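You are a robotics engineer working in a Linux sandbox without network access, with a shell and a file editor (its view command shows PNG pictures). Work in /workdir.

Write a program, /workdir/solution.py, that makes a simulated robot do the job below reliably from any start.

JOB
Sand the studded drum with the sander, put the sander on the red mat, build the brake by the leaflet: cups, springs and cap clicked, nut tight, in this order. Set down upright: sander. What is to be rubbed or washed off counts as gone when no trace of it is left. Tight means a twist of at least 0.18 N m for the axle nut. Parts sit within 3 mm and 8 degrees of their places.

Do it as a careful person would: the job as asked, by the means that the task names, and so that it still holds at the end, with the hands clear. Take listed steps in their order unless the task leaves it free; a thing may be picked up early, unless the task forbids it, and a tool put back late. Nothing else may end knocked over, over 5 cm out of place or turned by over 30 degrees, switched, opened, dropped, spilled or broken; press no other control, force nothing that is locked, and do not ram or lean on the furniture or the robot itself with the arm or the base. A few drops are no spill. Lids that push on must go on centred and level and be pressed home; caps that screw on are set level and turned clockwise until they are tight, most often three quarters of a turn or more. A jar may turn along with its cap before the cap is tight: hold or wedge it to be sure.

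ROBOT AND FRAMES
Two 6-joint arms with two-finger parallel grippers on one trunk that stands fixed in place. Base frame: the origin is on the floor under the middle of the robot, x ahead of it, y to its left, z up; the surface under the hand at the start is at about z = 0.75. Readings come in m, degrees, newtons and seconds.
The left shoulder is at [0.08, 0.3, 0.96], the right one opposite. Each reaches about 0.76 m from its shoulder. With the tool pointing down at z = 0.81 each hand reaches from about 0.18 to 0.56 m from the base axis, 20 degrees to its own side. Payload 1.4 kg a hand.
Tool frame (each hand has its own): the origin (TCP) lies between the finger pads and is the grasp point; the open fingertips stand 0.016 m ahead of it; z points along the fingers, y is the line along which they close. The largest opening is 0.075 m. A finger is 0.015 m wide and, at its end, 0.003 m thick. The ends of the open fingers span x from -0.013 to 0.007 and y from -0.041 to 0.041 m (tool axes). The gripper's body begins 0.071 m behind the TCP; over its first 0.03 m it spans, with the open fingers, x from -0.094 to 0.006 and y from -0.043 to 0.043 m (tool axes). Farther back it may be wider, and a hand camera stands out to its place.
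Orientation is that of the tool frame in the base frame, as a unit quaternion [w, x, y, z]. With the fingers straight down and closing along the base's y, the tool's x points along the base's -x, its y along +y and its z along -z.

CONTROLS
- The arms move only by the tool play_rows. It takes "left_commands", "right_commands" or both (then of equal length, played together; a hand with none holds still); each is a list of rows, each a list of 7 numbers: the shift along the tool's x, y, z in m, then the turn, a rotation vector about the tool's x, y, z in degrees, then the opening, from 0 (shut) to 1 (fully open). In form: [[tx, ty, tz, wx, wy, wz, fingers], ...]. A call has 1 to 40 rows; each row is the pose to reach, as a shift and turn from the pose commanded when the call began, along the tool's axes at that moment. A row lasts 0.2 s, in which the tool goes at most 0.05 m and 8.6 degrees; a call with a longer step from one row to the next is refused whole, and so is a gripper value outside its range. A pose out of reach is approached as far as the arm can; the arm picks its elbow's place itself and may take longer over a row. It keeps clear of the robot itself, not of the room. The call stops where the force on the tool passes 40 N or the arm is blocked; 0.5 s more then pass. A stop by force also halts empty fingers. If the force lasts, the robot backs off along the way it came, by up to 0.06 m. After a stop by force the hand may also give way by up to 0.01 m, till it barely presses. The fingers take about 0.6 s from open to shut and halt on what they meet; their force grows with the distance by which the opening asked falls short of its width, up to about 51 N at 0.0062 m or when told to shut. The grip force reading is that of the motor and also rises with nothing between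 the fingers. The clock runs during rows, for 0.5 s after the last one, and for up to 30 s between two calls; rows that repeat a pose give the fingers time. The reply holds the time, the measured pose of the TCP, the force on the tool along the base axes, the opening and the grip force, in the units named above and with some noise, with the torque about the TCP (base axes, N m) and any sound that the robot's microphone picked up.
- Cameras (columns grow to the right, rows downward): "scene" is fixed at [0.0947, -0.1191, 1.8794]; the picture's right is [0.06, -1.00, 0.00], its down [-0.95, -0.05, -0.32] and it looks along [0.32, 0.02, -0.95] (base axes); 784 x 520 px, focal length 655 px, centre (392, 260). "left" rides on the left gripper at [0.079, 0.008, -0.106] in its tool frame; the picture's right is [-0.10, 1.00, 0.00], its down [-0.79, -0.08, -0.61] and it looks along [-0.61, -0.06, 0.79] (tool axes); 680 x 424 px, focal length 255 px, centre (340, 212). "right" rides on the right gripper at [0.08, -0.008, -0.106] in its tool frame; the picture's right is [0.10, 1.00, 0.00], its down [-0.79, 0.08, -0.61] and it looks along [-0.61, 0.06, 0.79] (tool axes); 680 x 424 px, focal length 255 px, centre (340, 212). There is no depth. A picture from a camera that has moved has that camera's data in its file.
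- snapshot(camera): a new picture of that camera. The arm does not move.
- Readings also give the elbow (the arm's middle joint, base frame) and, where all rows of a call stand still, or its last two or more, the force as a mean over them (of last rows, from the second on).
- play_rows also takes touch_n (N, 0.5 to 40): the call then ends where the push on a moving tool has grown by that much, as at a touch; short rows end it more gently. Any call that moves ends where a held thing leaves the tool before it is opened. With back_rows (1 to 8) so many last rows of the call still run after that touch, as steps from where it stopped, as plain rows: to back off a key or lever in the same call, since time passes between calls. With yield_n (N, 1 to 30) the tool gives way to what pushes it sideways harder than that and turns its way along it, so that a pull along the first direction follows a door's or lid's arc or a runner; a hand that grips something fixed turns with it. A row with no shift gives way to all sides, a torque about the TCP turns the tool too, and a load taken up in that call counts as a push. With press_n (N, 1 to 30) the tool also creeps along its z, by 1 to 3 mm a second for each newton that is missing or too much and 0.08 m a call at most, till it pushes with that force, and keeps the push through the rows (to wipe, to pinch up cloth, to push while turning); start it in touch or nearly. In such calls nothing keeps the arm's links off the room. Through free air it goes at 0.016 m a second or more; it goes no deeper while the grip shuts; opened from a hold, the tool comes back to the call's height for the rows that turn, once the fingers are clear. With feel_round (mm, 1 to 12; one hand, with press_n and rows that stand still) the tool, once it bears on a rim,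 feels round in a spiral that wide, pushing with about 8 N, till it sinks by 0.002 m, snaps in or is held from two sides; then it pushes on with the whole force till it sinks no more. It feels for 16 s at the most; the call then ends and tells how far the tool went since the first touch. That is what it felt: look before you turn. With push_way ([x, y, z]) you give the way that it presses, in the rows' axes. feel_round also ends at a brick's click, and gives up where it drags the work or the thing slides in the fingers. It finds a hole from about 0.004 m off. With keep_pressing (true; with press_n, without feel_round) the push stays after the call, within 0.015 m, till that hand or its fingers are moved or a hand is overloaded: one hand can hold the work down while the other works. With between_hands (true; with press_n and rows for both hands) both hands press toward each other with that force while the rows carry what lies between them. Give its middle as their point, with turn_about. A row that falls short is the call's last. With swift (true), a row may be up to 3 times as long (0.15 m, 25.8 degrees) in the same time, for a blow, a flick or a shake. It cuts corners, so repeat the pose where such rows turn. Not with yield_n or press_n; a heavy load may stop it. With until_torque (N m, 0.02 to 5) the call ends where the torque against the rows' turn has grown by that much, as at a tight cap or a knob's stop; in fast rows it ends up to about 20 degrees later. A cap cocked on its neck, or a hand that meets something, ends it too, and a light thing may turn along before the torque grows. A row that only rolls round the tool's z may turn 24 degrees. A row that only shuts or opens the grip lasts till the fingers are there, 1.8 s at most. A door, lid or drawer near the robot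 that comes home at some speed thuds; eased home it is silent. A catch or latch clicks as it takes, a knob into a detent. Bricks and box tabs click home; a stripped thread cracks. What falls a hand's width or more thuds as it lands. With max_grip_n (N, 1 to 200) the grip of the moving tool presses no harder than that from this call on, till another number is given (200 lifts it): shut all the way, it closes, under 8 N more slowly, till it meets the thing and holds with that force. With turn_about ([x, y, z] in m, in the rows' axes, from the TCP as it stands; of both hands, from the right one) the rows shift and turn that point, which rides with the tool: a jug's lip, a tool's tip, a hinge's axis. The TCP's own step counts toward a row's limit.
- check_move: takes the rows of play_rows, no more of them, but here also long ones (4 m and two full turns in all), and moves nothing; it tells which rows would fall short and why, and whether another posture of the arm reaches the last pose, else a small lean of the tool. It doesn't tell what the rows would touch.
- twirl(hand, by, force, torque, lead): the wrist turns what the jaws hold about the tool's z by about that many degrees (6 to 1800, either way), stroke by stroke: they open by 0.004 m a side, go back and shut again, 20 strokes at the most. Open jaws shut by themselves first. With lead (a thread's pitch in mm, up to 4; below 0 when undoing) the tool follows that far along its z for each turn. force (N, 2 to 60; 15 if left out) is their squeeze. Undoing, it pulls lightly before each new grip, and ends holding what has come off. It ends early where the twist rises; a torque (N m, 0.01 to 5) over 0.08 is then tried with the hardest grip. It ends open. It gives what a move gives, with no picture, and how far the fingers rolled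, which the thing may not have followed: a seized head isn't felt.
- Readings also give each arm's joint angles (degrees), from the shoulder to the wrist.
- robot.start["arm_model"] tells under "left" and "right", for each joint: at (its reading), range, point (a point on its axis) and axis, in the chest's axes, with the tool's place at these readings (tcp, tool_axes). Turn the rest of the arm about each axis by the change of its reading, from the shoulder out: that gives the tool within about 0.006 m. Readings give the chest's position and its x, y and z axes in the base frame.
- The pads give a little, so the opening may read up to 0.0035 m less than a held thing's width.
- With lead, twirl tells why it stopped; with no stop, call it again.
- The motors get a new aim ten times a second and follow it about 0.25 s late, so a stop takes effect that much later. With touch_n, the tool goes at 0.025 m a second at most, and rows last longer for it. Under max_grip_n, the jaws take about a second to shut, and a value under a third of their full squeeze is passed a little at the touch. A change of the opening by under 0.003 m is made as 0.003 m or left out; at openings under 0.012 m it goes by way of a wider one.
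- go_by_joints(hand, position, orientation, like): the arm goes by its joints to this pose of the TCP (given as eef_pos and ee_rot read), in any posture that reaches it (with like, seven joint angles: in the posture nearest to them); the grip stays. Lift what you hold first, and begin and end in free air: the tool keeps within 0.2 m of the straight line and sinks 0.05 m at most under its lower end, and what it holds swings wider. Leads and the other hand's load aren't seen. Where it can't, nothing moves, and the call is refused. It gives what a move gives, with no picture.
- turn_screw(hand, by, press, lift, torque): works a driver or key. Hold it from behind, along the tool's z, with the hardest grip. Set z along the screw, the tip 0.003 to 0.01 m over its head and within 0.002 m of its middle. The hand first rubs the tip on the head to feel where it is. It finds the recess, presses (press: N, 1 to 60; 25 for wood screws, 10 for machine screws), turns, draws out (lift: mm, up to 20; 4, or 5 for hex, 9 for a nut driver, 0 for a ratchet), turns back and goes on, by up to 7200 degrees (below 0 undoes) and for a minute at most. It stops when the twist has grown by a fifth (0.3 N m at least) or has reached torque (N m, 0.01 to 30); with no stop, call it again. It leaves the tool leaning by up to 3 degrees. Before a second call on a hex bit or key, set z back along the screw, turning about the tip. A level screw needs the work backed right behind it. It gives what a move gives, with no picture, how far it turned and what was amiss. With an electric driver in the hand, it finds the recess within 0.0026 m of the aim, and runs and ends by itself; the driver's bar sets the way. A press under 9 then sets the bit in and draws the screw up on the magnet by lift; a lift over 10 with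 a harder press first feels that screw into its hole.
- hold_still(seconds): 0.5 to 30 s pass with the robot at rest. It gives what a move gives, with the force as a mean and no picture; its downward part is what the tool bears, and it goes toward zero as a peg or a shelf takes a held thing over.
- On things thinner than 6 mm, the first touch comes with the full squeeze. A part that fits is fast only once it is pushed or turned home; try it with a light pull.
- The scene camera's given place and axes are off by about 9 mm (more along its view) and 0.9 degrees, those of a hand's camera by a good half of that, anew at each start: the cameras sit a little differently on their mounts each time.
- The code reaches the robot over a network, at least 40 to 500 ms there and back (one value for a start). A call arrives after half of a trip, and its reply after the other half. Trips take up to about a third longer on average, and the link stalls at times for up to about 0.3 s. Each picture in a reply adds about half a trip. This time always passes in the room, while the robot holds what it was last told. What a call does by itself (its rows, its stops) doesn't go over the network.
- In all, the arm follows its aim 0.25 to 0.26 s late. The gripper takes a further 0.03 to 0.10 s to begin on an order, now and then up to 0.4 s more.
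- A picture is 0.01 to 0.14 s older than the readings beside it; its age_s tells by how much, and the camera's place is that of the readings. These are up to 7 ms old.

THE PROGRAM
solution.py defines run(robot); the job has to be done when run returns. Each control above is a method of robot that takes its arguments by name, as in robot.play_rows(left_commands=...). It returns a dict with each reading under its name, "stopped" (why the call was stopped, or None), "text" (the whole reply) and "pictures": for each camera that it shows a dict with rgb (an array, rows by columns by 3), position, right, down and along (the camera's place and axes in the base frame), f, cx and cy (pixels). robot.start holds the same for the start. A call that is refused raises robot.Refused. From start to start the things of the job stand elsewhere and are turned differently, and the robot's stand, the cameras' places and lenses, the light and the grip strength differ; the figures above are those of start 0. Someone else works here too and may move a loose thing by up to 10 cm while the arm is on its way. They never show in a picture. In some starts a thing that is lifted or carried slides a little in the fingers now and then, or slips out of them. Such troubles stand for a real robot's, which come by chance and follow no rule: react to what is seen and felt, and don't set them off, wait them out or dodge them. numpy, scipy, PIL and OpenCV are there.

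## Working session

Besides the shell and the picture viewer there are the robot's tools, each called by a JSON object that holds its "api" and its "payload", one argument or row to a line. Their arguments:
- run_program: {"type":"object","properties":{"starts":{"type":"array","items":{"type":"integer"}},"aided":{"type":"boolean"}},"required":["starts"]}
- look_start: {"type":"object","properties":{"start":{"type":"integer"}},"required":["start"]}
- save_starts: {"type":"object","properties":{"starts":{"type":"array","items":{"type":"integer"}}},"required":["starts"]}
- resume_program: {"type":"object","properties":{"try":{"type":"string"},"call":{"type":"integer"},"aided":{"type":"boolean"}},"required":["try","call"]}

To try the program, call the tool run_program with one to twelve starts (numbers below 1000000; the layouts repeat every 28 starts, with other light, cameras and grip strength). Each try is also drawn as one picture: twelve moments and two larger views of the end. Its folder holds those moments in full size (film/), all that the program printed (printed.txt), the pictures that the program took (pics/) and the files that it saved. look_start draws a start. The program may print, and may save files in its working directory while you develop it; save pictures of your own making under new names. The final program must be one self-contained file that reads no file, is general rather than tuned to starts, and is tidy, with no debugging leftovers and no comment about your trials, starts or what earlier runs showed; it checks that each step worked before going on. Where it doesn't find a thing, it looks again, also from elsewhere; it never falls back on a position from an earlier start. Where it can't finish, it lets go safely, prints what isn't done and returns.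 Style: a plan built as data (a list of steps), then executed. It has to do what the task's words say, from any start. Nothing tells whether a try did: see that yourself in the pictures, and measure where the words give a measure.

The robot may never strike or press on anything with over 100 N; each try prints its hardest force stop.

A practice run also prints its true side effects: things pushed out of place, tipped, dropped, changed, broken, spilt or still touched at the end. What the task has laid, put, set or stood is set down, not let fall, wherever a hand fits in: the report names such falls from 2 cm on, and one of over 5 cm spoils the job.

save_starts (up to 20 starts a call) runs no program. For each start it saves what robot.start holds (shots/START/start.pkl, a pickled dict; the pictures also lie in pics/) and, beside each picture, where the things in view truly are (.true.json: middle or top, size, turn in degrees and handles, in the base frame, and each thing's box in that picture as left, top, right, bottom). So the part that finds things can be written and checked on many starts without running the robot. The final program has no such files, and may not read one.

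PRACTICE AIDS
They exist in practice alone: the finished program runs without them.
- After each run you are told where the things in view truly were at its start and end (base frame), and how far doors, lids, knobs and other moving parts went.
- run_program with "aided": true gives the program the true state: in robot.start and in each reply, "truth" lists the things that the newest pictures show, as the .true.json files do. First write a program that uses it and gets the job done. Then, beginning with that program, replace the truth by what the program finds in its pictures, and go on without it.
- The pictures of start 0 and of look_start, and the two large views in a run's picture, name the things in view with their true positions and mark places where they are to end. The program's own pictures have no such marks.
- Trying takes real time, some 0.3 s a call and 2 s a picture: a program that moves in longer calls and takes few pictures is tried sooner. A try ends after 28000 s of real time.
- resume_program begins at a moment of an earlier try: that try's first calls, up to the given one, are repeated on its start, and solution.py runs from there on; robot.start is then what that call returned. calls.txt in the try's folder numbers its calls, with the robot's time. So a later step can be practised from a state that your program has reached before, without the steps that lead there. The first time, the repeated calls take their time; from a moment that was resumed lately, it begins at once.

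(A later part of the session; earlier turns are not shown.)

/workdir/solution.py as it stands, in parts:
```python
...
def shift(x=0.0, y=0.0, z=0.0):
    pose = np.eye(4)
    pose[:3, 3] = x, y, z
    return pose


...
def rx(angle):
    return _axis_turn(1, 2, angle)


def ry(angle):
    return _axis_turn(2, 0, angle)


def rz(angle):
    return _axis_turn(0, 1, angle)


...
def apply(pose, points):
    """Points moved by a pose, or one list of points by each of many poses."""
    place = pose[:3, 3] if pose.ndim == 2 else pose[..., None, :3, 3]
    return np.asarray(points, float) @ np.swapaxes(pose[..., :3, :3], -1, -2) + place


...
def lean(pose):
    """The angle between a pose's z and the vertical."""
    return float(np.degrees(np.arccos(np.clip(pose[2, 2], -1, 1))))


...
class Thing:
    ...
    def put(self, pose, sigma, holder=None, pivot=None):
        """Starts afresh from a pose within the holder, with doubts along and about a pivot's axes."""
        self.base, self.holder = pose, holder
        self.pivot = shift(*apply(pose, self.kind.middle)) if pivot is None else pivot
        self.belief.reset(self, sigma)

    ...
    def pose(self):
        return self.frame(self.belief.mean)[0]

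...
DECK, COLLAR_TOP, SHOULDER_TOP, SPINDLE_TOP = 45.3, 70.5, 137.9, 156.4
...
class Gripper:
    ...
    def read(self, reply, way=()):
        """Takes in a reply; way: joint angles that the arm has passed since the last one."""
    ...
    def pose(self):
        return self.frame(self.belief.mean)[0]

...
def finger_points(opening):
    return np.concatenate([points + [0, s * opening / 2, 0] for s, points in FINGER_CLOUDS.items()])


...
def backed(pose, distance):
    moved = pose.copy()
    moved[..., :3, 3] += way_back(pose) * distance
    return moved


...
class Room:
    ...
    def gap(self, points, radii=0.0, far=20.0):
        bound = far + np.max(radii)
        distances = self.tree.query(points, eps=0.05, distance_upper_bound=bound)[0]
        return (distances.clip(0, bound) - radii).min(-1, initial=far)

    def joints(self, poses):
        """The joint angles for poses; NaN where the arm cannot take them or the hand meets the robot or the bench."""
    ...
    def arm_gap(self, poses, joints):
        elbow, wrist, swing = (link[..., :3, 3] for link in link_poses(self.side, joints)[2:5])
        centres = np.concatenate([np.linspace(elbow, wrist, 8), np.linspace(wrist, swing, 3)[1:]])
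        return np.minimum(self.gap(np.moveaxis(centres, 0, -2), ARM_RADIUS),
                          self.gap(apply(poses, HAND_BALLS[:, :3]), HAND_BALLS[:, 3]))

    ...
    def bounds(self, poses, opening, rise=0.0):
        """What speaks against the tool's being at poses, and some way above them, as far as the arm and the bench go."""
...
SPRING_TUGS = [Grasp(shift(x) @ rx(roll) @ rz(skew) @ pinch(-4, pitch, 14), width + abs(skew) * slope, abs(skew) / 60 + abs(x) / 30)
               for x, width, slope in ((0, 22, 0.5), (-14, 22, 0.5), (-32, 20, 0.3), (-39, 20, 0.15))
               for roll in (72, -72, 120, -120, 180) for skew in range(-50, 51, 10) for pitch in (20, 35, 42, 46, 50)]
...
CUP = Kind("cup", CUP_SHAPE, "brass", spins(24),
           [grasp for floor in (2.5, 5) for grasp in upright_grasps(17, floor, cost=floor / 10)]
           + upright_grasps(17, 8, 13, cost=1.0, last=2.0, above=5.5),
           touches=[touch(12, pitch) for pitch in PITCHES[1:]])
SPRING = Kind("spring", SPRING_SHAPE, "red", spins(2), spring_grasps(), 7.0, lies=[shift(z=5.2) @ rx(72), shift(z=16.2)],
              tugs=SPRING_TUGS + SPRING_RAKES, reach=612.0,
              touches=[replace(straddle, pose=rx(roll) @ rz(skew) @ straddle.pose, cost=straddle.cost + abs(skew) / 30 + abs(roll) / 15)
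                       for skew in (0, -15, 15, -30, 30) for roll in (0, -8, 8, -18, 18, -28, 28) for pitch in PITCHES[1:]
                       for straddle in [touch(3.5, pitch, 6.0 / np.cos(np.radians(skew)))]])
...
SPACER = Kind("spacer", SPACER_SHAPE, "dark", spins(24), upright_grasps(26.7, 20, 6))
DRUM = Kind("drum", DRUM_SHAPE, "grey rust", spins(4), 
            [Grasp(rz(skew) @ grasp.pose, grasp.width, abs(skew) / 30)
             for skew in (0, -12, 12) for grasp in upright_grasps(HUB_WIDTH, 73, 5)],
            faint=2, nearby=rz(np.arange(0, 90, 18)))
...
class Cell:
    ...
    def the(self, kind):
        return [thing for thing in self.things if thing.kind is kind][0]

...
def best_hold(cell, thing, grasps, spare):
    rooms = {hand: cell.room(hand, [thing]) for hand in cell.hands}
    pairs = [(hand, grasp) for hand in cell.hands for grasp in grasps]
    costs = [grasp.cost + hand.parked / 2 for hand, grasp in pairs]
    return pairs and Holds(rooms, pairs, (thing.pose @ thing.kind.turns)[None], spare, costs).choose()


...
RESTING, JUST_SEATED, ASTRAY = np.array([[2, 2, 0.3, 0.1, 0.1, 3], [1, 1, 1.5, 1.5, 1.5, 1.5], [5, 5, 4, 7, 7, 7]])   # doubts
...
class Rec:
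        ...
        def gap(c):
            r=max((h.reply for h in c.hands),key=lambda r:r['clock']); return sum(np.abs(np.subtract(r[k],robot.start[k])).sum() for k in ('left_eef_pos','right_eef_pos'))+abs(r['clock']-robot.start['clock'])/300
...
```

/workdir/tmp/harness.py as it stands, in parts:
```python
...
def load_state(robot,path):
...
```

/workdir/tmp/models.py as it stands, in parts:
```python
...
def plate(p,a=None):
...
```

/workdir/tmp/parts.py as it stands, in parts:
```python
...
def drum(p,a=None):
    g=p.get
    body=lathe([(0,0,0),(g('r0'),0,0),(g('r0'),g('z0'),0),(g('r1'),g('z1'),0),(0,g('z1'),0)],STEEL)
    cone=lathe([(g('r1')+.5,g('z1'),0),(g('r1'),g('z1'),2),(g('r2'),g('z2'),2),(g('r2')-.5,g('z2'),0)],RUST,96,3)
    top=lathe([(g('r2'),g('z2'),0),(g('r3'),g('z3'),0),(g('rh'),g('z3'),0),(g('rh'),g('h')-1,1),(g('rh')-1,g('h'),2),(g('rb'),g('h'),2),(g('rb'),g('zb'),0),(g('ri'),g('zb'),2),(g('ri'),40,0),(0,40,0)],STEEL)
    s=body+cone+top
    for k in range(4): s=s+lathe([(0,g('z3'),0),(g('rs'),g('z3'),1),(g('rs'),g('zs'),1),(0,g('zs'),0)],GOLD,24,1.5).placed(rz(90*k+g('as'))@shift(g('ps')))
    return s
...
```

```bash
cd /workdir; ls runs/102_start223/ runs/102_start222 runs/102_start219| tr '\n' ' '; cat tmp/harness.py | head -70; cat src/j_cell.py
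```

```text
runs/102_start219: calls.pkl calls.txt film film.png log.txt pics printed.txt solution.py state_125.pkl state_136.pkl state_160.pkl state_179.pkl state_206.pkl state_254.pkl state_276.pkl state_325.pkl state_397.pkl state_440.pkl state_472.pkl state_69.pkl  runs/102_start222: calls.pkl calls.txt film film.png log.txt pics printed.txt solution.py state_132.pkl state_142.pkl state_202.pkl state_231.pkl state_262.pkl state_318.pkl state_376.pkl state_467.pkl state_534.pkl state_569.pkl state_599.pkl state_69.pkl  runs/102_start223/: calls.pkl calls.txt film film.png log.txt pics printed.txt solution.py state_148.pkl state_158.pkl state_184.pkl state_223.pkl state_247.pkl state_292.pkl state_338.pkl state_395.pkl state_558.pkl state_594.pkl state_69.pkl from types import SimpleNamespace as NS
import pickle as _pk, time as _time, traceback as _tb
np.set_printoptions(precision=2,suppress=True,linewidth=200)
class Rec:
    """logs all calls"""
    def __init__(s,robot):
        s._r=robot; s.start=robot.start; s.Refused=robot.Refused; s.f=open('calls.pkl','wb'); s.n=0; s.truth=robot.start.get('truth'); s.note('start',{},robot.start)
    def note(s,name,kw,r=None):
        if isinstance(r,dict) and r.get('pictures'):
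            r=dict(r); r['pictures']={k:{**{a:b for a,b in v.items() if a!='rgb'},'png':cv2.imencode('.png',v['rgb'])[1]} for k,v in r['pictures'].items()}
        _pk.dump((name,kw,r),s.f); s.f.flush()
    def __getattr__(s,name):
        fn=getattr(s._r,name)
        def call(**kw):
            s.n+=1
            try: r=fn(**kw)
            except s.Refused as e: s.note(name,kw,str(e)); raise
            s.note(name,kw,r)
            if r.get('truth'): s.truth=r['truth']
            if r.get('heard'): LOG('HEARD',r['heard'])
            return r
        return call
TRUTH=True
_DBG=dict(n=0,robot=None,pics=True)
def LOG(*a):
    print(f"[{_DBG['robot'].n}]",*[f'{x:.1f}' if isinstance(x,float) else x.round(1) if isinstance(x,np.ndarray) else x for x in a],file=_DBG['log'],flush=True)
def DEBUG(cell,hand,pic,things,fit,good):
    n=_DBG['robot'].n
    LOG('look',hand.side[0],*[f'{t.kind.name}:{s:.2f}/{c}' for t,s,c in zip(things,fit.scores,fit.counts)],f'f{min(fit.scores[-2:]):.2f} s{fit.surprise:.1f}','' if good else 'BAD')
    eye=inv(hand.camera(fit.mean)[0]); items=[(s.shape,eye@s.frame(fit.mean)[0]) for s in [t.sight for t in things]+hand.sights]
    faces=np.concatenate([apply(p,s.faces) for s,p in items]); px=[]
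    for s,p in items[:len(things)]:
        P=apply(p,s.points[s.edges(inv(p)[:3,3])]); P=P[P[:,2]>10]; px.append(pic.project(P[~hidden(P,faces,2.5)]))
    if TRUTH: LOG('   T',*[(t['name'][:6],(np.array(t['centre'])*1000-BENCH).astype(int).tolist(),t['yaw'],t['tilt']) for t in _DBG['robot'].truth or [] if 'centre' in t and any(th.kind.name.split()[-1] in t['name'] and np.linalg.norm(np.array(t['centre'])*1000-BENCH-apply(th.pose,th.kind.middle))<30 for th in things if th.kind is not PLATE)])
    _DBG['robot'].note('overlay',dict(n=n,px=px,good=good,side=hand.side,names=[t.kind.name for t in things]))
def WHERE(): return ' '.join(f'{f.name}:{f.lineno}' for f in _tb.extract_tb(__import__('sys').exc_info()[2])[2:])
def TT(th):
    if not TRUTH: return ''
    c=apply(th.pose,th.kind.middle); L=[(np.linalg.norm(np.array(t['centre'])*1000-BENCH-c),t) for t in _DBG['robot'].truth or [] if 'centre' in t and th.kind.name.split()[-1] in t['name']]
    if not L: return ''
    t=min(L,key=lambda a:a[0])[1]; return f"T{(np.array(t['centre'])*1000-BENCH).round().astype(int).tolist()}/{t['yaw']:.0f}/{t['tilt']}"
def start_dev(robot):
    robot=Rec(robot); _DBG['robot']=robot; _DBG['log']=open('log.txt','w'); return robot
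def truth_pose(t):
    key='centre' if 'centre' in t else 'top'; p=np.array(t[key])*1000-BENCH; n=t['name']; T=shift(p[0],p[1],0)@rz(t['yaw'])
    if n=='relined shoe':
        T=shift(z=14)@T@rx(t['tilt'])@rz(90)@shift(.8,39,0)
        return (LEFT_SHOE,T@rx(180)) if t['tilt']>90 else (RIGHT_SHOE,T)
    if n=='return spring': return SPRING,(shift(z=16.2)@T if t['tilt']<30 else shift(z=5.3)@T@shift(y=-3.8)@rx(72))
    K={'hold-down cup':CUP,'wheel bearing':BEARING,'spacer tube':SPACER,'axle washer':WASHER,'axle nut':NUT,'dust cap':CAP,'sander':SANDER,'studded drum':DRUM,'wheel cylinder':CYLINDER,'red mat':MAT}.get(n)
    return K,(shift(z=12)@T if K is WASHER else T)
def save_state(cell,name):
    r=cell.robot
    for h in cell.hands+[cell.watcher]: h.robot=None
    cell.robot=None
    class P(_pk.Pickler):
        def persistent_id(s,o):
            if isinstance(o,Seat): return ('S',next(k for k,s in enumerate(PLAN) if s.seat is o))
            if isinstance(o,Grasp):
                for k,v in list(globals().items()):
                    if isinstance(v,Kind) and k.isupper():
                        for i,g in enumerate(v.grasps):
                            if g is o: return ('G',k,i)
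            if isinstance(o,Kind): return ('K',next(k for k,v in globals().items() if v is o and k.isupper()))
            if isinstance(o,type) and o.__name__ in globals() and globals()[o.__name__] is o and o.__module__==Kind.__module__: return ('K',o.__name__)
    with open(f'state_{r.n+_DBG["n"]}.pkl','wb') as f: P(f).dump(cell)
    cell.robot=r
    for h in cell.hands+[cell.watcher]: h.robot=r
    LOG('saved',name,r.n+_DBG['n'])
def load_state(robot,path):
# ---------------------------------------------------------------------------------------------
# The cell: both hands and all known things; looking and travelling.
# ---------------------------------------------------------------------------------------------

# What belongs to the work station, in the plate's frame: two fixtures, and the neighbouring job with its leaflet.
FIXTURES = {RACK: shift(70, 200), STAND: shift(-180, -35)}
KEEP_OUT = np.concatenate([cloud(prism(box(*plan), 0, height, GREY).faces, 8) for plan, height in
                          (((-150, 40, -900, -540), 145), ((80, 260, -1000, -725), 280))])
ROUND_SPINDLE = cloud(prism(ring(25), DECK, SPINDLE_TOP + 20, GREY).faces, 6)   # kept clear of till a hand is measured
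LOOSE_IN_HAND = np.array([0.5, 0.15, 0.5, 1.0, 1.2, 0.7])
SLID_IN_HAND = np.array([3.0, 0.3, 3.0, 2.0, 8.0, 2.0])
SLIPS = np.array([(0, 0, drop, 0, swing, 0) for drop, swing in ((0, -8), (0, 8), (0, -16), (0, 16), (-3, 0), (3, 0), (-6, 0), (6, 0))])
NUDGED = np.array([8.0, 8.0, 0.0, 0.0, 0.0, 6.0])


def unroll(spring, picture, eye, pose, hiders):
    """A coil looks the same however it is rolled: rolls a spring to where its hooks show, and tells whether it did."""
    rolls = np.arange(-180, 180, 6)
    hooks = apply(pose @ rx(rolls), HOOK_LINE)
    points = apply(inv(eye), hooks.reshape(-1, 3))
    possible = (hooks[..., 2].min(1) > -4) & (np.abs(rolls) <= (66 if spring.holder else 180))
    redness = np.log(picture.smooth + 8) @ np.float32(PAINTS["red"])
    on, beside = (picture.sample(picture.project(points[:, None] + np.c_[ring(radius), np.zeros(16)]), redness)
                  for radius in (1.1, 4.5))
    ridges = (np.percentile(on, 85, axis=1) - np.percentile(beside, 65, axis=1)) * 2
    shown = (picture.shows(points) & ~hidden(points, apply(inv(eye), hiders))
             & ~hidden(3 * points, apply(inv(eye) @ pose, SPRING_COIL.faces)))
    scores = np.where(shown, ridges.clip(0, 1) - 0.3, 0).reshape(len(rolls), -1).sum(1)
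    scores = ndimage.uniform_filter1d(scores, 3, mode="wrap") * possible
    if scores.max() > 1 and abs(rolls[scores.argmax()]) > 20: LOG("roll", rolls[scores.argmax()], float(scores.max()), float(scores[np.abs(rolls) < 20].max()), TT(spring))
    if scores.max() < max(scores[np.abs(rolls) < 20].max(), 0.9) + 1.3:
        return False
    spring.base = spring.base @ rx(rolls[scores.argmax()])
    return True


class Watcher:
    """The fixed camera over the bench."""

    side, held, sights, fingers = "scene", None, [], NO_FACES

    def __init__(self, robot, belief):
        self.robot, self.belief, self.told = robot, belief, Picture(robot.start["pictures"]["scene"]).told
        belief.reset("scene", [6.0, 6.0, 10.0, 0.7, 0.7, 0.7])

    def camera(self, x):
        return self.belief.stepped(x, "scene", self.told, self.told)

    @property
    def eye(self):
        return self.camera(self.belief.mean)[0]

    def snapshot(self):
        return Picture(self.robot.snapshot(camera="scene")["pictures"]["scene"])


class Cell:
    def __init__(self, robot):
        self.robot, self.belief = robot, Belief()
        self.watcher = Watcher(robot, self.belief)
        self.hands = [Hand(robot, self.belief, side) for side in SIDES]
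        self.things, self.plate = [], None
        self.fitted, self.clicked = {}, set()   # the thing in each seat; the things that have clicked home
        self.lost, self.setbacks = set(), 0     # the things that have to be found again; the failed tries at this step

    def add(self, kind, pose, sigma):
        self.things.append(Thing(self.belief, kind, pose, sigma))
        return self.things[-1]

    def the(self, kind):
        return [thing for thing in self.things if thing.kind is kind][0]

    @property
    def marks(self):
        """What shows where the brake is."""
        return [thing for thing in self.things if thing.kind is DRUM and thing.holder is self.plate] or [self.plate]

    def other(self, hand):
        return self.hands[1 - self.hands.index(hand)]

    def room(self, hand, without=()):
        points = [apply(thing.pose, thing.kind.points) for thing in self.things
                  if thing not in without and not isinstance(thing.holder, Hand)]
        if self.other(hand).stays:
            points.append(self.other(hand).points)
        points.append(apply(self.plate.pose, KEEP_OUT) if self.plate else np.zeros((1, 3)))
        if self.plate and not hand.measured:
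            points.append(apply(self.plate.pose, ROUND_SPINDLE))
        held = hand.held
        load = apply(inv(hand.pose) @ held.pose, held.kind.points[::len(held.kind.points) // 250 + 1]) if held else np.zeros((0, 3))
        return Room(hand, np.concatenate(points), load)

    def travel(self, hand, goal, jaws=None):
        """Goes to a pose by a free way."""
        if not self.other(hand).parked and not self.other(hand).stays:
            self.park(self.other(hand))
        self.move(hand, goal, jaws)

    def move(self, hand, goal, jaws=None):
        opening = hand.opening if jaws is None else max(jaws, hand.opening)
        way = self.room(hand).way(hand.pose, goal, opening)
        if way is None:
            hand.shunned.append(goal)
            raise NoWay(f"no free way for the {hand.side} hand")
        joints = [hand.joints_for(pose) for pose in way]
        hand.parked = False
        trouble = hand.follow(joints + joints[-1:], jaws)
        LOG("moved", hand.side[0], len(joints), np.abs(hand.joints - joints[-1]).max(), np.linalg.norm((hand.pose - goal)[:3, 3]))
        if trouble or np.abs(hand.joints - joints[-1]).max() > 6:
            raise Failed(f"the {hand.side} hand was held up on its way")

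    def back_off(self, hand, distance):
        hand.go(self.room(hand).clear_of(hand.pose, distance), 12)
        hand.sync()

    def park(self, hand):
        s = SIDES[hand.side]
        self.move(hand, tool_pose([260, s * 580, 220], s * 55, 28))
        hand.parked = True

    def park_all(self):
        for hand in self.hands:
            if not hand.parked:
                self.park(hand)

    def hiders(self, camera):
        """What of the robot may hide things from a camera."""
        return np.concatenate([hand.body if hand is camera else hand.solid for hand in self.hands])

    def follow_slip(self, hand, picture, hiders):
        """A held thing may have slid or swung in the fingers; if so, it starts afresh from where its edges fit best."""
        belief, thing = self.belief, hand.held
        block, sights = belief.blocks[thing], [thing.sight, *hand.sights]
        thing.loosen(LOOSE_IN_HAND)
        unmoved, cov = belief.fit(picture, hand.camera, sights, hiders, 0, SPREADS[1:]), belief.cov.copy()
        if unmoved.scores[0] > 0.75 or unmoved.counts[0] < 15:
            return
        thing.loosen(SLID_IN_HAND)
        fits = [belief.fit(picture, hand.camera, sights, hiders, 0, SPREADS[2:], step @ np.eye(len(cov))[block])
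                for step in [-belief.mean[block], *SLIPS]]

        def evidence(fit):
            return (fit.scores[0] - 0.5) * min(fit.counts[0] / unmoved.counts[0], 1)

        best, belief.cov = max(fits, key=lambda fit: evidence(fit) - fit.surprise / 60), cov
        LOG("slip?", thing.kind.name, f"{evidence(unmoved) + 0.5:.2f} {evidence(best) + 0.5:.2f}", unmoved.mean[block], best.mean[block])
        if evidence(best) > evidence(unmoved) + 0.08:
            belief.reset(thing, 2 * LOOSE_IN_HAND, best.mean[block])

    def look(self, hand, things, reach=0, picture=None, least=0.42, spreads=SPREADS, heights=()):
        """Takes a picture and sharpens the belief by it; tells whether the things were where they are thought to be.

        heights: the last of the things is also tried at these, over the place that it was put at.
        """
        picture, eye = picture or hand.snapshot(), inv(hand.eye)
        near = [thing for thing in self.things if thing not in things
                and picture.shows(apply(eye @ thing.pose, thing.kind.points[::40])).any()]
        hiders = np.concatenate([self.hiders(hand)] + [apply(thing.pose, thing.kind.shape.faces) for thing in near])
        if hand.held in things:
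            spreads = spreads[things == [hand.held]:]
            self.follow_slip(hand, picture, np.concatenate([hiders] + [apply(thing.pose, thing.kind.shape.faces)
                                                                      for thing in things if thing is not hand.held]))

        def fitted(things, reach, limit=8):
            sights = [thing.sight for thing in things] + hand.sights
            lift = np.eye(len(self.belief.mean))[self.belief.blocks[things[-1]]][2]
            fit = max((self.belief.fit(picture, hand.camera, sights, hiders, reach, spreads, lead * lift)
                       for lead in (0, *(heights - lift @ self.belief.mean))),
                      key=lambda fit: fit.scores[len(things) - 1] - fit.surprise / 60)
            if any(unroll(thing, picture, hand.camera(fit.mean)[0], thing.frame(fit.mean)[0], np.r_[hiders, hand.fingers])
                   for thing in things if thing.kind is SPRING):
                fit = self.belief.fit(picture, hand.camera, sights, hiders, reach, spreads)
            good = fit.surprise < limit and all(score > least - (thing is self.plate) * len(self.fitted) / 100 or count < 15
                                                for score, count, thing in zip(fit.scores, fit.counts, things))
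            DEBUG(self, hand, picture, things, fit, good)
            return fit, good

        fit, good = fitted(things, reach, 8 if all(thing.holder or thing is self.plate for thing in things) else 5)
        for loose in things:
            if not good and loose is not self.plate and loose.holder in (None, hand):
                loose.loosen(SLID_IN_HAND if loose.holder else NUDGED)
                fit, good = fitted(sorted(things, key=lambda thing: thing is not loose), max(reach, 16))
        if good:
            self.belief.accept(fit)
        return good
```

```bash
cd /workdir && tmp/lg 102_222 280 330 'STEP|route|sink|level|bear|sits|on \[|took' 210 | head -50; echo; tmp/lg 102_223 590 700 'route|FAILED|again|took' 200 | head -12; echo; tmp/lg 102_219 340 420 'STEP|route|sink|level|bear|sits|on \[|took|slant|centred|FAILED' 210 | head -40
```

```text
[285] sink [4 0.2] 3.0 [3.8 1.4 7.3] [0.7 -0.2 0.2] [-1.9 -1 5.9] T[549,-35,76]/-124/2 
[285] level 62.7 []
[292] sink [0 0.] 3.0 [-1.7 1.6 5.6] [0.4 -0.1 0.3] [1.5 0.1 6.2] T[544,-33,76]/-124/2 
[292] level 63.2 [62.7]
[298] sink [0 -1.] 3.0 [0.8 0.8 5.3] [0.4 -0.5 0.2] [-4.7 -1.5 6.2] T[546,-33,76]/-124/2 
[298] level 62.8 [62.7 63.2]
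[302] sink [-0.5 -0.5] 3.0 [-0.3 -1.2 -1.6] [-0.1 -0.3 0.2] [-0.8 0 3.2] T[545,-36,68]/-124/4 
[306] sits [-0.3 -0.2 0.5] 0.8 T[545,-36,68]/-129/0
[314] on [-2.1 1.2 12.7]
[315] bear 14 [-5.7 -1.9 3.7] [0.1 -0.2 -0.8]
[318] STEP 7 click the left cup on t 678.1 cpu 66.7
[318] route cup 3.9 131 l19@[322 397 0]:1.2 l19@[545 78 61]:2.7
[328] took cup left off [0.7 1.1 -0.5 -0.2 0.2 -0.1] opening 15.4 [-0.7 -1.5 0.9]
[330] route cup 2.8 114 l1@[327 395 37]:0.0 l1@[545 78 61]:2.8

[594] route spacer 3.8 29 r8@[635 1 0]:2.6 r8@[434 -33 0]:-0.1 l8@[434 -33 0]:-0.1 l8@[595 125 83]:-0.1
[597] FAILED slide the spacer down the spindle the spacer is not where it should be fit:3178 insert:3120 fetch:1908 take:1821 grip:1749 close_on:1730 look:1723
[605] again 0 spacer False 1.97 [679.6 -67.4 22.1]
[605] FAILED slide the spacer down the spindle the spacer is out of reach fit:3178 insert:3120 fetch:1906
[611] again 0 spacer False 1.88 [682.8 -70.2 22.1]
[611] FAILED slide the spacer down the spindle the spacer is out of reach fit:3178 insert:3120 fetch:1906
[618] again 0 spacer False 1.92 [681.9 -70.3 22.1]
[618] FAILED slide the spacer down the spindle the spacer is out of reach fit:3178 insert:3120 fetch:1906
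[625] again 0 spacer False 1.91 [682.1 -70.3 22 ]
[625] FAILED slide the spacer down the spindle the spacer is out of reach fit:3178 insert:3120 fetch:1906
[632] again 0 spacer False 1.92 [681.6 -70.1 22 ]
[632] FAILED slide the spacer down the spindle the spacer is out of reach fit:3178 insert:3120 fetch:1906

[345] route spring 6.2 308 l266@[505 274 5]:1.6 l266@[329 253 17]:0.5 l897@[329 253 17]:1.7 l897@[456 122 66]:0.6
[354] took spring left off [-0.6 -0.9 -2.9 0 0.2 0 ] opening 9.5 [1.7 0.2 4.6]
[356] route spring 5.3 175 l1@[507 274 41]:0.0 l1@[329 253 17]:1.3 l897@[329 253 17]:1.7 l897@[456 122 66]:0.6
[358] look l bearing:0.81/181 f0.81 s1.7 
[366] route spring 2.3 29 l897@[328 253 17]:1.7 l897@[456 122 66]:0.5
[374] took spring left off [-0.5 0.5 -1 -0.2 -0.1 -0.1] opening 8.4 [0.1 0.5 0.8]
[376] route spring 0.8 1 l1@[330 253 52]:0.0 l1@[456 122 66]:0.8
[385] sink [0 0.] 3.0 [4.1 -1.5 8.8] [-0.3 -1 0.1] [-3.1 1.5 9.2] T[462,117,70]/90/1 
[388] sink [0 1.] 3.0 [-0.6 1.8 2.5] [-0.2 0.1 0.3] [-1.1 0 4.2] T[458,120,63]/91/0 
[391] bear 14 [-3.4 2.1 6.1] [-0.5 -0.3 -1.1]
[392] bear 20 [-4.1 3.1 7.2] [-0.9 0.7 -1.8]
[397] STEP 10 slide the inner bearing down the spindle t 872.1 cpu 100.2
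[397] route bearing -0.1 2 r9@[314 189 0]:0.1 r9@[493 122 70]:-0.1
[401] look r bearing:0.78/204 f0.82 s1.6 
[403] look r bearing:0.76/204 f0.82 s2.4 
[409] took bearing right off [-1.4 0.2 -0.2 -0.1 -0.3 0.1] opening 40.6 [0.7 -2.4 1 ]
[411] slip? bearing 0.74 0.75 [-0.1 0.1 -0.1 -0.4 1.9 0 ] [1.3 0.1 -0.1 -0.3 0.7 0 ]
[411] look r bearing:0.74/192 f0.81 s1.2 
[411] route bearing -0.1 1 r1@[313 183 30]:0.0 r1@[493 122 70]:-0.1
[413] look r plate:0.67/199 bearing:0.77/192 f0.78 s3.3 
[417] look r plate:0.66/231 bearing:0.77/161 f0.79 s5.2 
```

```bash
cd /workdir && sed -n 70,90p tmp/harness.py; cat > tmp/t200.py <<'EOF'
import sys,time
exec(open('/workdir/solution.py').read())
def LOG(*a): print('   ',*[x.round(1) if isinstance(x,np.ndarray) else x for x in a])
class R: Refused=Exception
def st(p):
    c=load_state(R(),'/workdir/runs/'+p); return c
def survey_holds(cell,thing,grasps,spare):
    out={}
    for hand in cell.hands:
        room=cell.room(hand,[thing]); best=[]
        for g in grasps:
            P=thing.pose@thing.kind.turns@g.pose; op=min(g.width+spare,75)
            b=room.bounds(P,np.full(len(P),op))
            for p in P[b<np.inf]:
                arm=room.arm_gap(p,room.joints(p))
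                if arm<0: continue
                f=room.gap(apply(np.stack([backed(p,k) for k in range(0,41,10)]),finger_points(op)),far=6).min()
                best.append((round(float(f),1),round(float(arm),1),round(float(lean(g.pose@ry(180))))))
        out[hand.side]=(len(best),sorted(best)[::-1][:3])
    return out
EOF
cat > tmp/t201.py <<'EOF'
exec(open('/workdir/tmp/t200.py').read())
cell=st('102_start222/state_262.pkl'); cup=cell.the(CUP)
for xy in ((25,-22),(22,-28),(5,-30),(-25,-25),(30,-10),(20,28),(0,30)):
    cup.put(cell.plate.pose@shift(*xy,DECK),RESTING)
    for sp in (12,5): print(xy,sp,survey_holds(cell,cup,CUP.grasps,sp))
EOF
cat > tmp/t202.py <<'EOF'
exec(open('/workdir/tmp/t200.py').read())
cell=st('102_start223/state_594.pkl'); sp=cell.the(SPACER); drum=cell.the(DRUM); d0=drum.pose
for xy,dd in (((634,-3),(542,-112)),((680,-70),(563,-146))):
    sp.put(shift(*xy,0),RESTING)
    for d in (dd,(500,-100),(480,-60),(560,-200),(570,-260),(900,900)):
        drum.put(shift(*d,0)@rz(-40),RESTING); t=time.time(); print(xy,d,bool(best_hold(cell,sp,SPACER.grasps,12)),round(time.time()-t,2))
cell=st('102_start219/state_276.pkl'); s=cell.the(SPRING)
for z,roll in ((56,72),(56,-72),(62,0),(58,90)):
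    s.put(cell.plate.pose@shift(19.5,8,z)@rz(90)@rx(roll),RESTING)
    t=time.time(); print(z,roll,bool(best_hold(cell,s,SPRING.grasps,7)),bool(best_hold(cell,s,SPRING.grasps,4)),bool(best_hold(cell,s,SPRING_TUGS,7)),time.time()-t)
EOF
(timeout 100 python tmp/t201.py > tmp/o1.txt 2>&1 &); timeout 100 python tmp/t202.py 2>&1 | grep -v choose; sleep 3; cat tmp/o1.txt; python - <<'EOF'
import cv2,numpy as np
ims=[cv2.imread(f'/workdir/runs/101_start219/pics/{n}.png') for n in ('406_left','430_left','458_right','483_left','485_left')]+[cv2.imread(f'/workdir/runs/101_start222/pics/{n}.png') for n in ('333_right',)]
ims=[cv2.resize(i[0:240,220:480],None,fx=2.4,fy=2.4,interpolation=cv2.INTER_CUBIC) for i in ims]
cv2.imwrite('/workdir/tmp/m1.png',np.vstack([np.hstack(ims[:3]),np.hstack(ims[3:])]))
EOF
```

```text
def load_state(robot,path):
    class U(_pk.Unpickler):
        def persistent_load(s,p): return PLAN[p[1]].seat if p[0]=='S' else globals()[p[1]].grasps[p[2]] if p[0]=='G' else globals()[p[1]]
    cell=U(open(path,'rb')).load(); cell.robot=robot
    if not hasattr(cell,'lost'): cell.lost=set()
    for h in cell.hands: h.shunned=getattr(h,"shunned",[]); h.measured=True
    if not hasattr(cell,'watcher'): cell.watcher=Watcher(NS(start=_pk.load(open('/workdir/shots/'+path.split('_start')[1].split('/')[0]+'/start.pkl','rb'))),cell.belief)
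    for h in cell.hands+[cell.watcher]: h.robot=robot
    return cell
def first(cell,K): return next(t for t in cell.things if t.kind is K and t.holder is None)
(634, -3) (542, -112) True 0.44
(634, -3) (500, -100) False 0.12
(634, -3) (480, -60) True 0.11
(634, -3) (560, -200) True 0.09
(634, -3) (570, -260) True 0.09
(634, -3) (900, 900) True 0.09
(680, -70) (563, -146) False 0.08
(680, -70) (500, -100) True 0.08
(680, -70) (480, -60) True 0.07
(680, -70) (560, -200) True 0.07
(680, -70) (570, -260) True 0.07
(680, -70) (900, 900) True 0.07
56 72 True True False 5.603199481964111
56 -72 True True False 3.120007276535034
62 0 True True False 3.5334506034851074
58 90 True True False 3.1864399909973145
(25, -22) 12 {'left': (11, [(0.3, 12.0, 66), (0.2, 8.8, 66), (0.2, 6.4, 66)]), 'right': (51, [(0.4, 3.5, 48), (0.3, 20.0, 54), (0.3, 16.7, 66)])}
(25, -22) 5 {'left': (11, [(0.3, 8.8, 66), (0.2, 12.0, 66), (0.2, 6.4, 66)]), 'right': (51, [(0.4, 14.0, 61), (0.4, 9.2, 48), (0.4, 1.0, 42)])}
(22, -28) 12 {'left': (20, [(0.3, 8.4, 66), (0.2, 10.8, 66), (0.2, 10.8, 66)]), 'right': (71, [(0.3, 20.0, 42), (0.3, 19.6, 61), (0.3, 17.6, 61)])}
(22, -28) 5 {'left': (20, [(0.3, 10.8, 66), (0.3, 10.5, 61), (0.3, 8.4, 66)]), 'right': (71, [(0.4, 18.8, 48), (0.3, 20.0, 66), (0.3, 20.0, 54)])}
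(5, -30) 12 {'left': (45, [(0.3, 14.7, 61), (0.3, 11.4, 66), (0.3, 5.6, 48)]), 'right': (102, [(0.6, 0.8, 35), (0.5, 19.0, 42), (0.5, 17.3, 42)])}
(5, -30) 5 {'left': (45, [(0.5, 4.7, 66), (0.4, 5.3, 54), (0.3, 17.6, 61)]), 'right': (102, [(1.0, 19.0, 42), (0.6, 17.3, 42), (0.6, 13.5, 42)])}
(-25, -25) 12 {'left': (100, [(0.6, 10.0, 35), (0.5, 8.3, 35), (0.5, 7.9, 35)]), 'right': (169, [(0.6, 10.0, 35), (0.5, 8.3, 35), (0.5, 7.9, 35)])}
(-25, -25) 5 {'left': (100, [(0.6, 0.8, 35), (0.5, 8.3, 35), (0.5, 1.2, 28)]), 'right': (169, [(1.1, 2.9, 20), (0.6, 0.8, 35), (0.5, 20.0, 42)])}
(30, -10) 12 {'left': (19, [(0.3, 4.3, 61), (0.3, 0.3, 30), (0.2, 8.3, 30)]), 'right': (30, [(0.2, 16.0, 61), (0.2, 13.2, 61), (0.2, 11.3, 66)])}
(30, -10) 5 {'left': (19, [(0.3, 10.7, 30), (0.3, 2.8, 66), (0.3, 0.9, 66)]), 'right': (30, [(0.5, 10.7, 61), (0.5, 7.3, 54), (0.4, 16.0, 61)])}
(20, 28) 12 {'left': (78, [(0.4, 5.7, 66), (0.4, 5.7, 42), (0.3, 20.0, 54)]), 'right': (9, [(0.2, 6.6, 66), (0.2, 4.0, 66), (0.2, 2.9, 61)])}
(20, 28) 5 {'left': (78, [(0.3, 20.0, 42), (0.3, 19.4, 48), (0.3, 16.5, 54)]), 'right': (9, [(0.2, 6.6, 66), (0.2, 5.0, 61), (0.2, 2.9, 61)])}
(0, 30) 12 {'left': (130, [(3.2, 9.6, 28), (2.5, 6.5, 28), (2.4, 14.1, 35)]), 'right': (33, [(0.3, 1.0, 66), (0.2, 18.7, 61), (0.2, 15.9, 61)])}
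(0, 30) 5 {'left': (130, [(4.2, 9.6, 28), (3.5, 6.5, 28), (3.4, 14.1, 35)]), 'right': (33, [(0.6, 3.3, 48), (0.5, 15.7, 66), (0.4, 13.9, 61)])}
```

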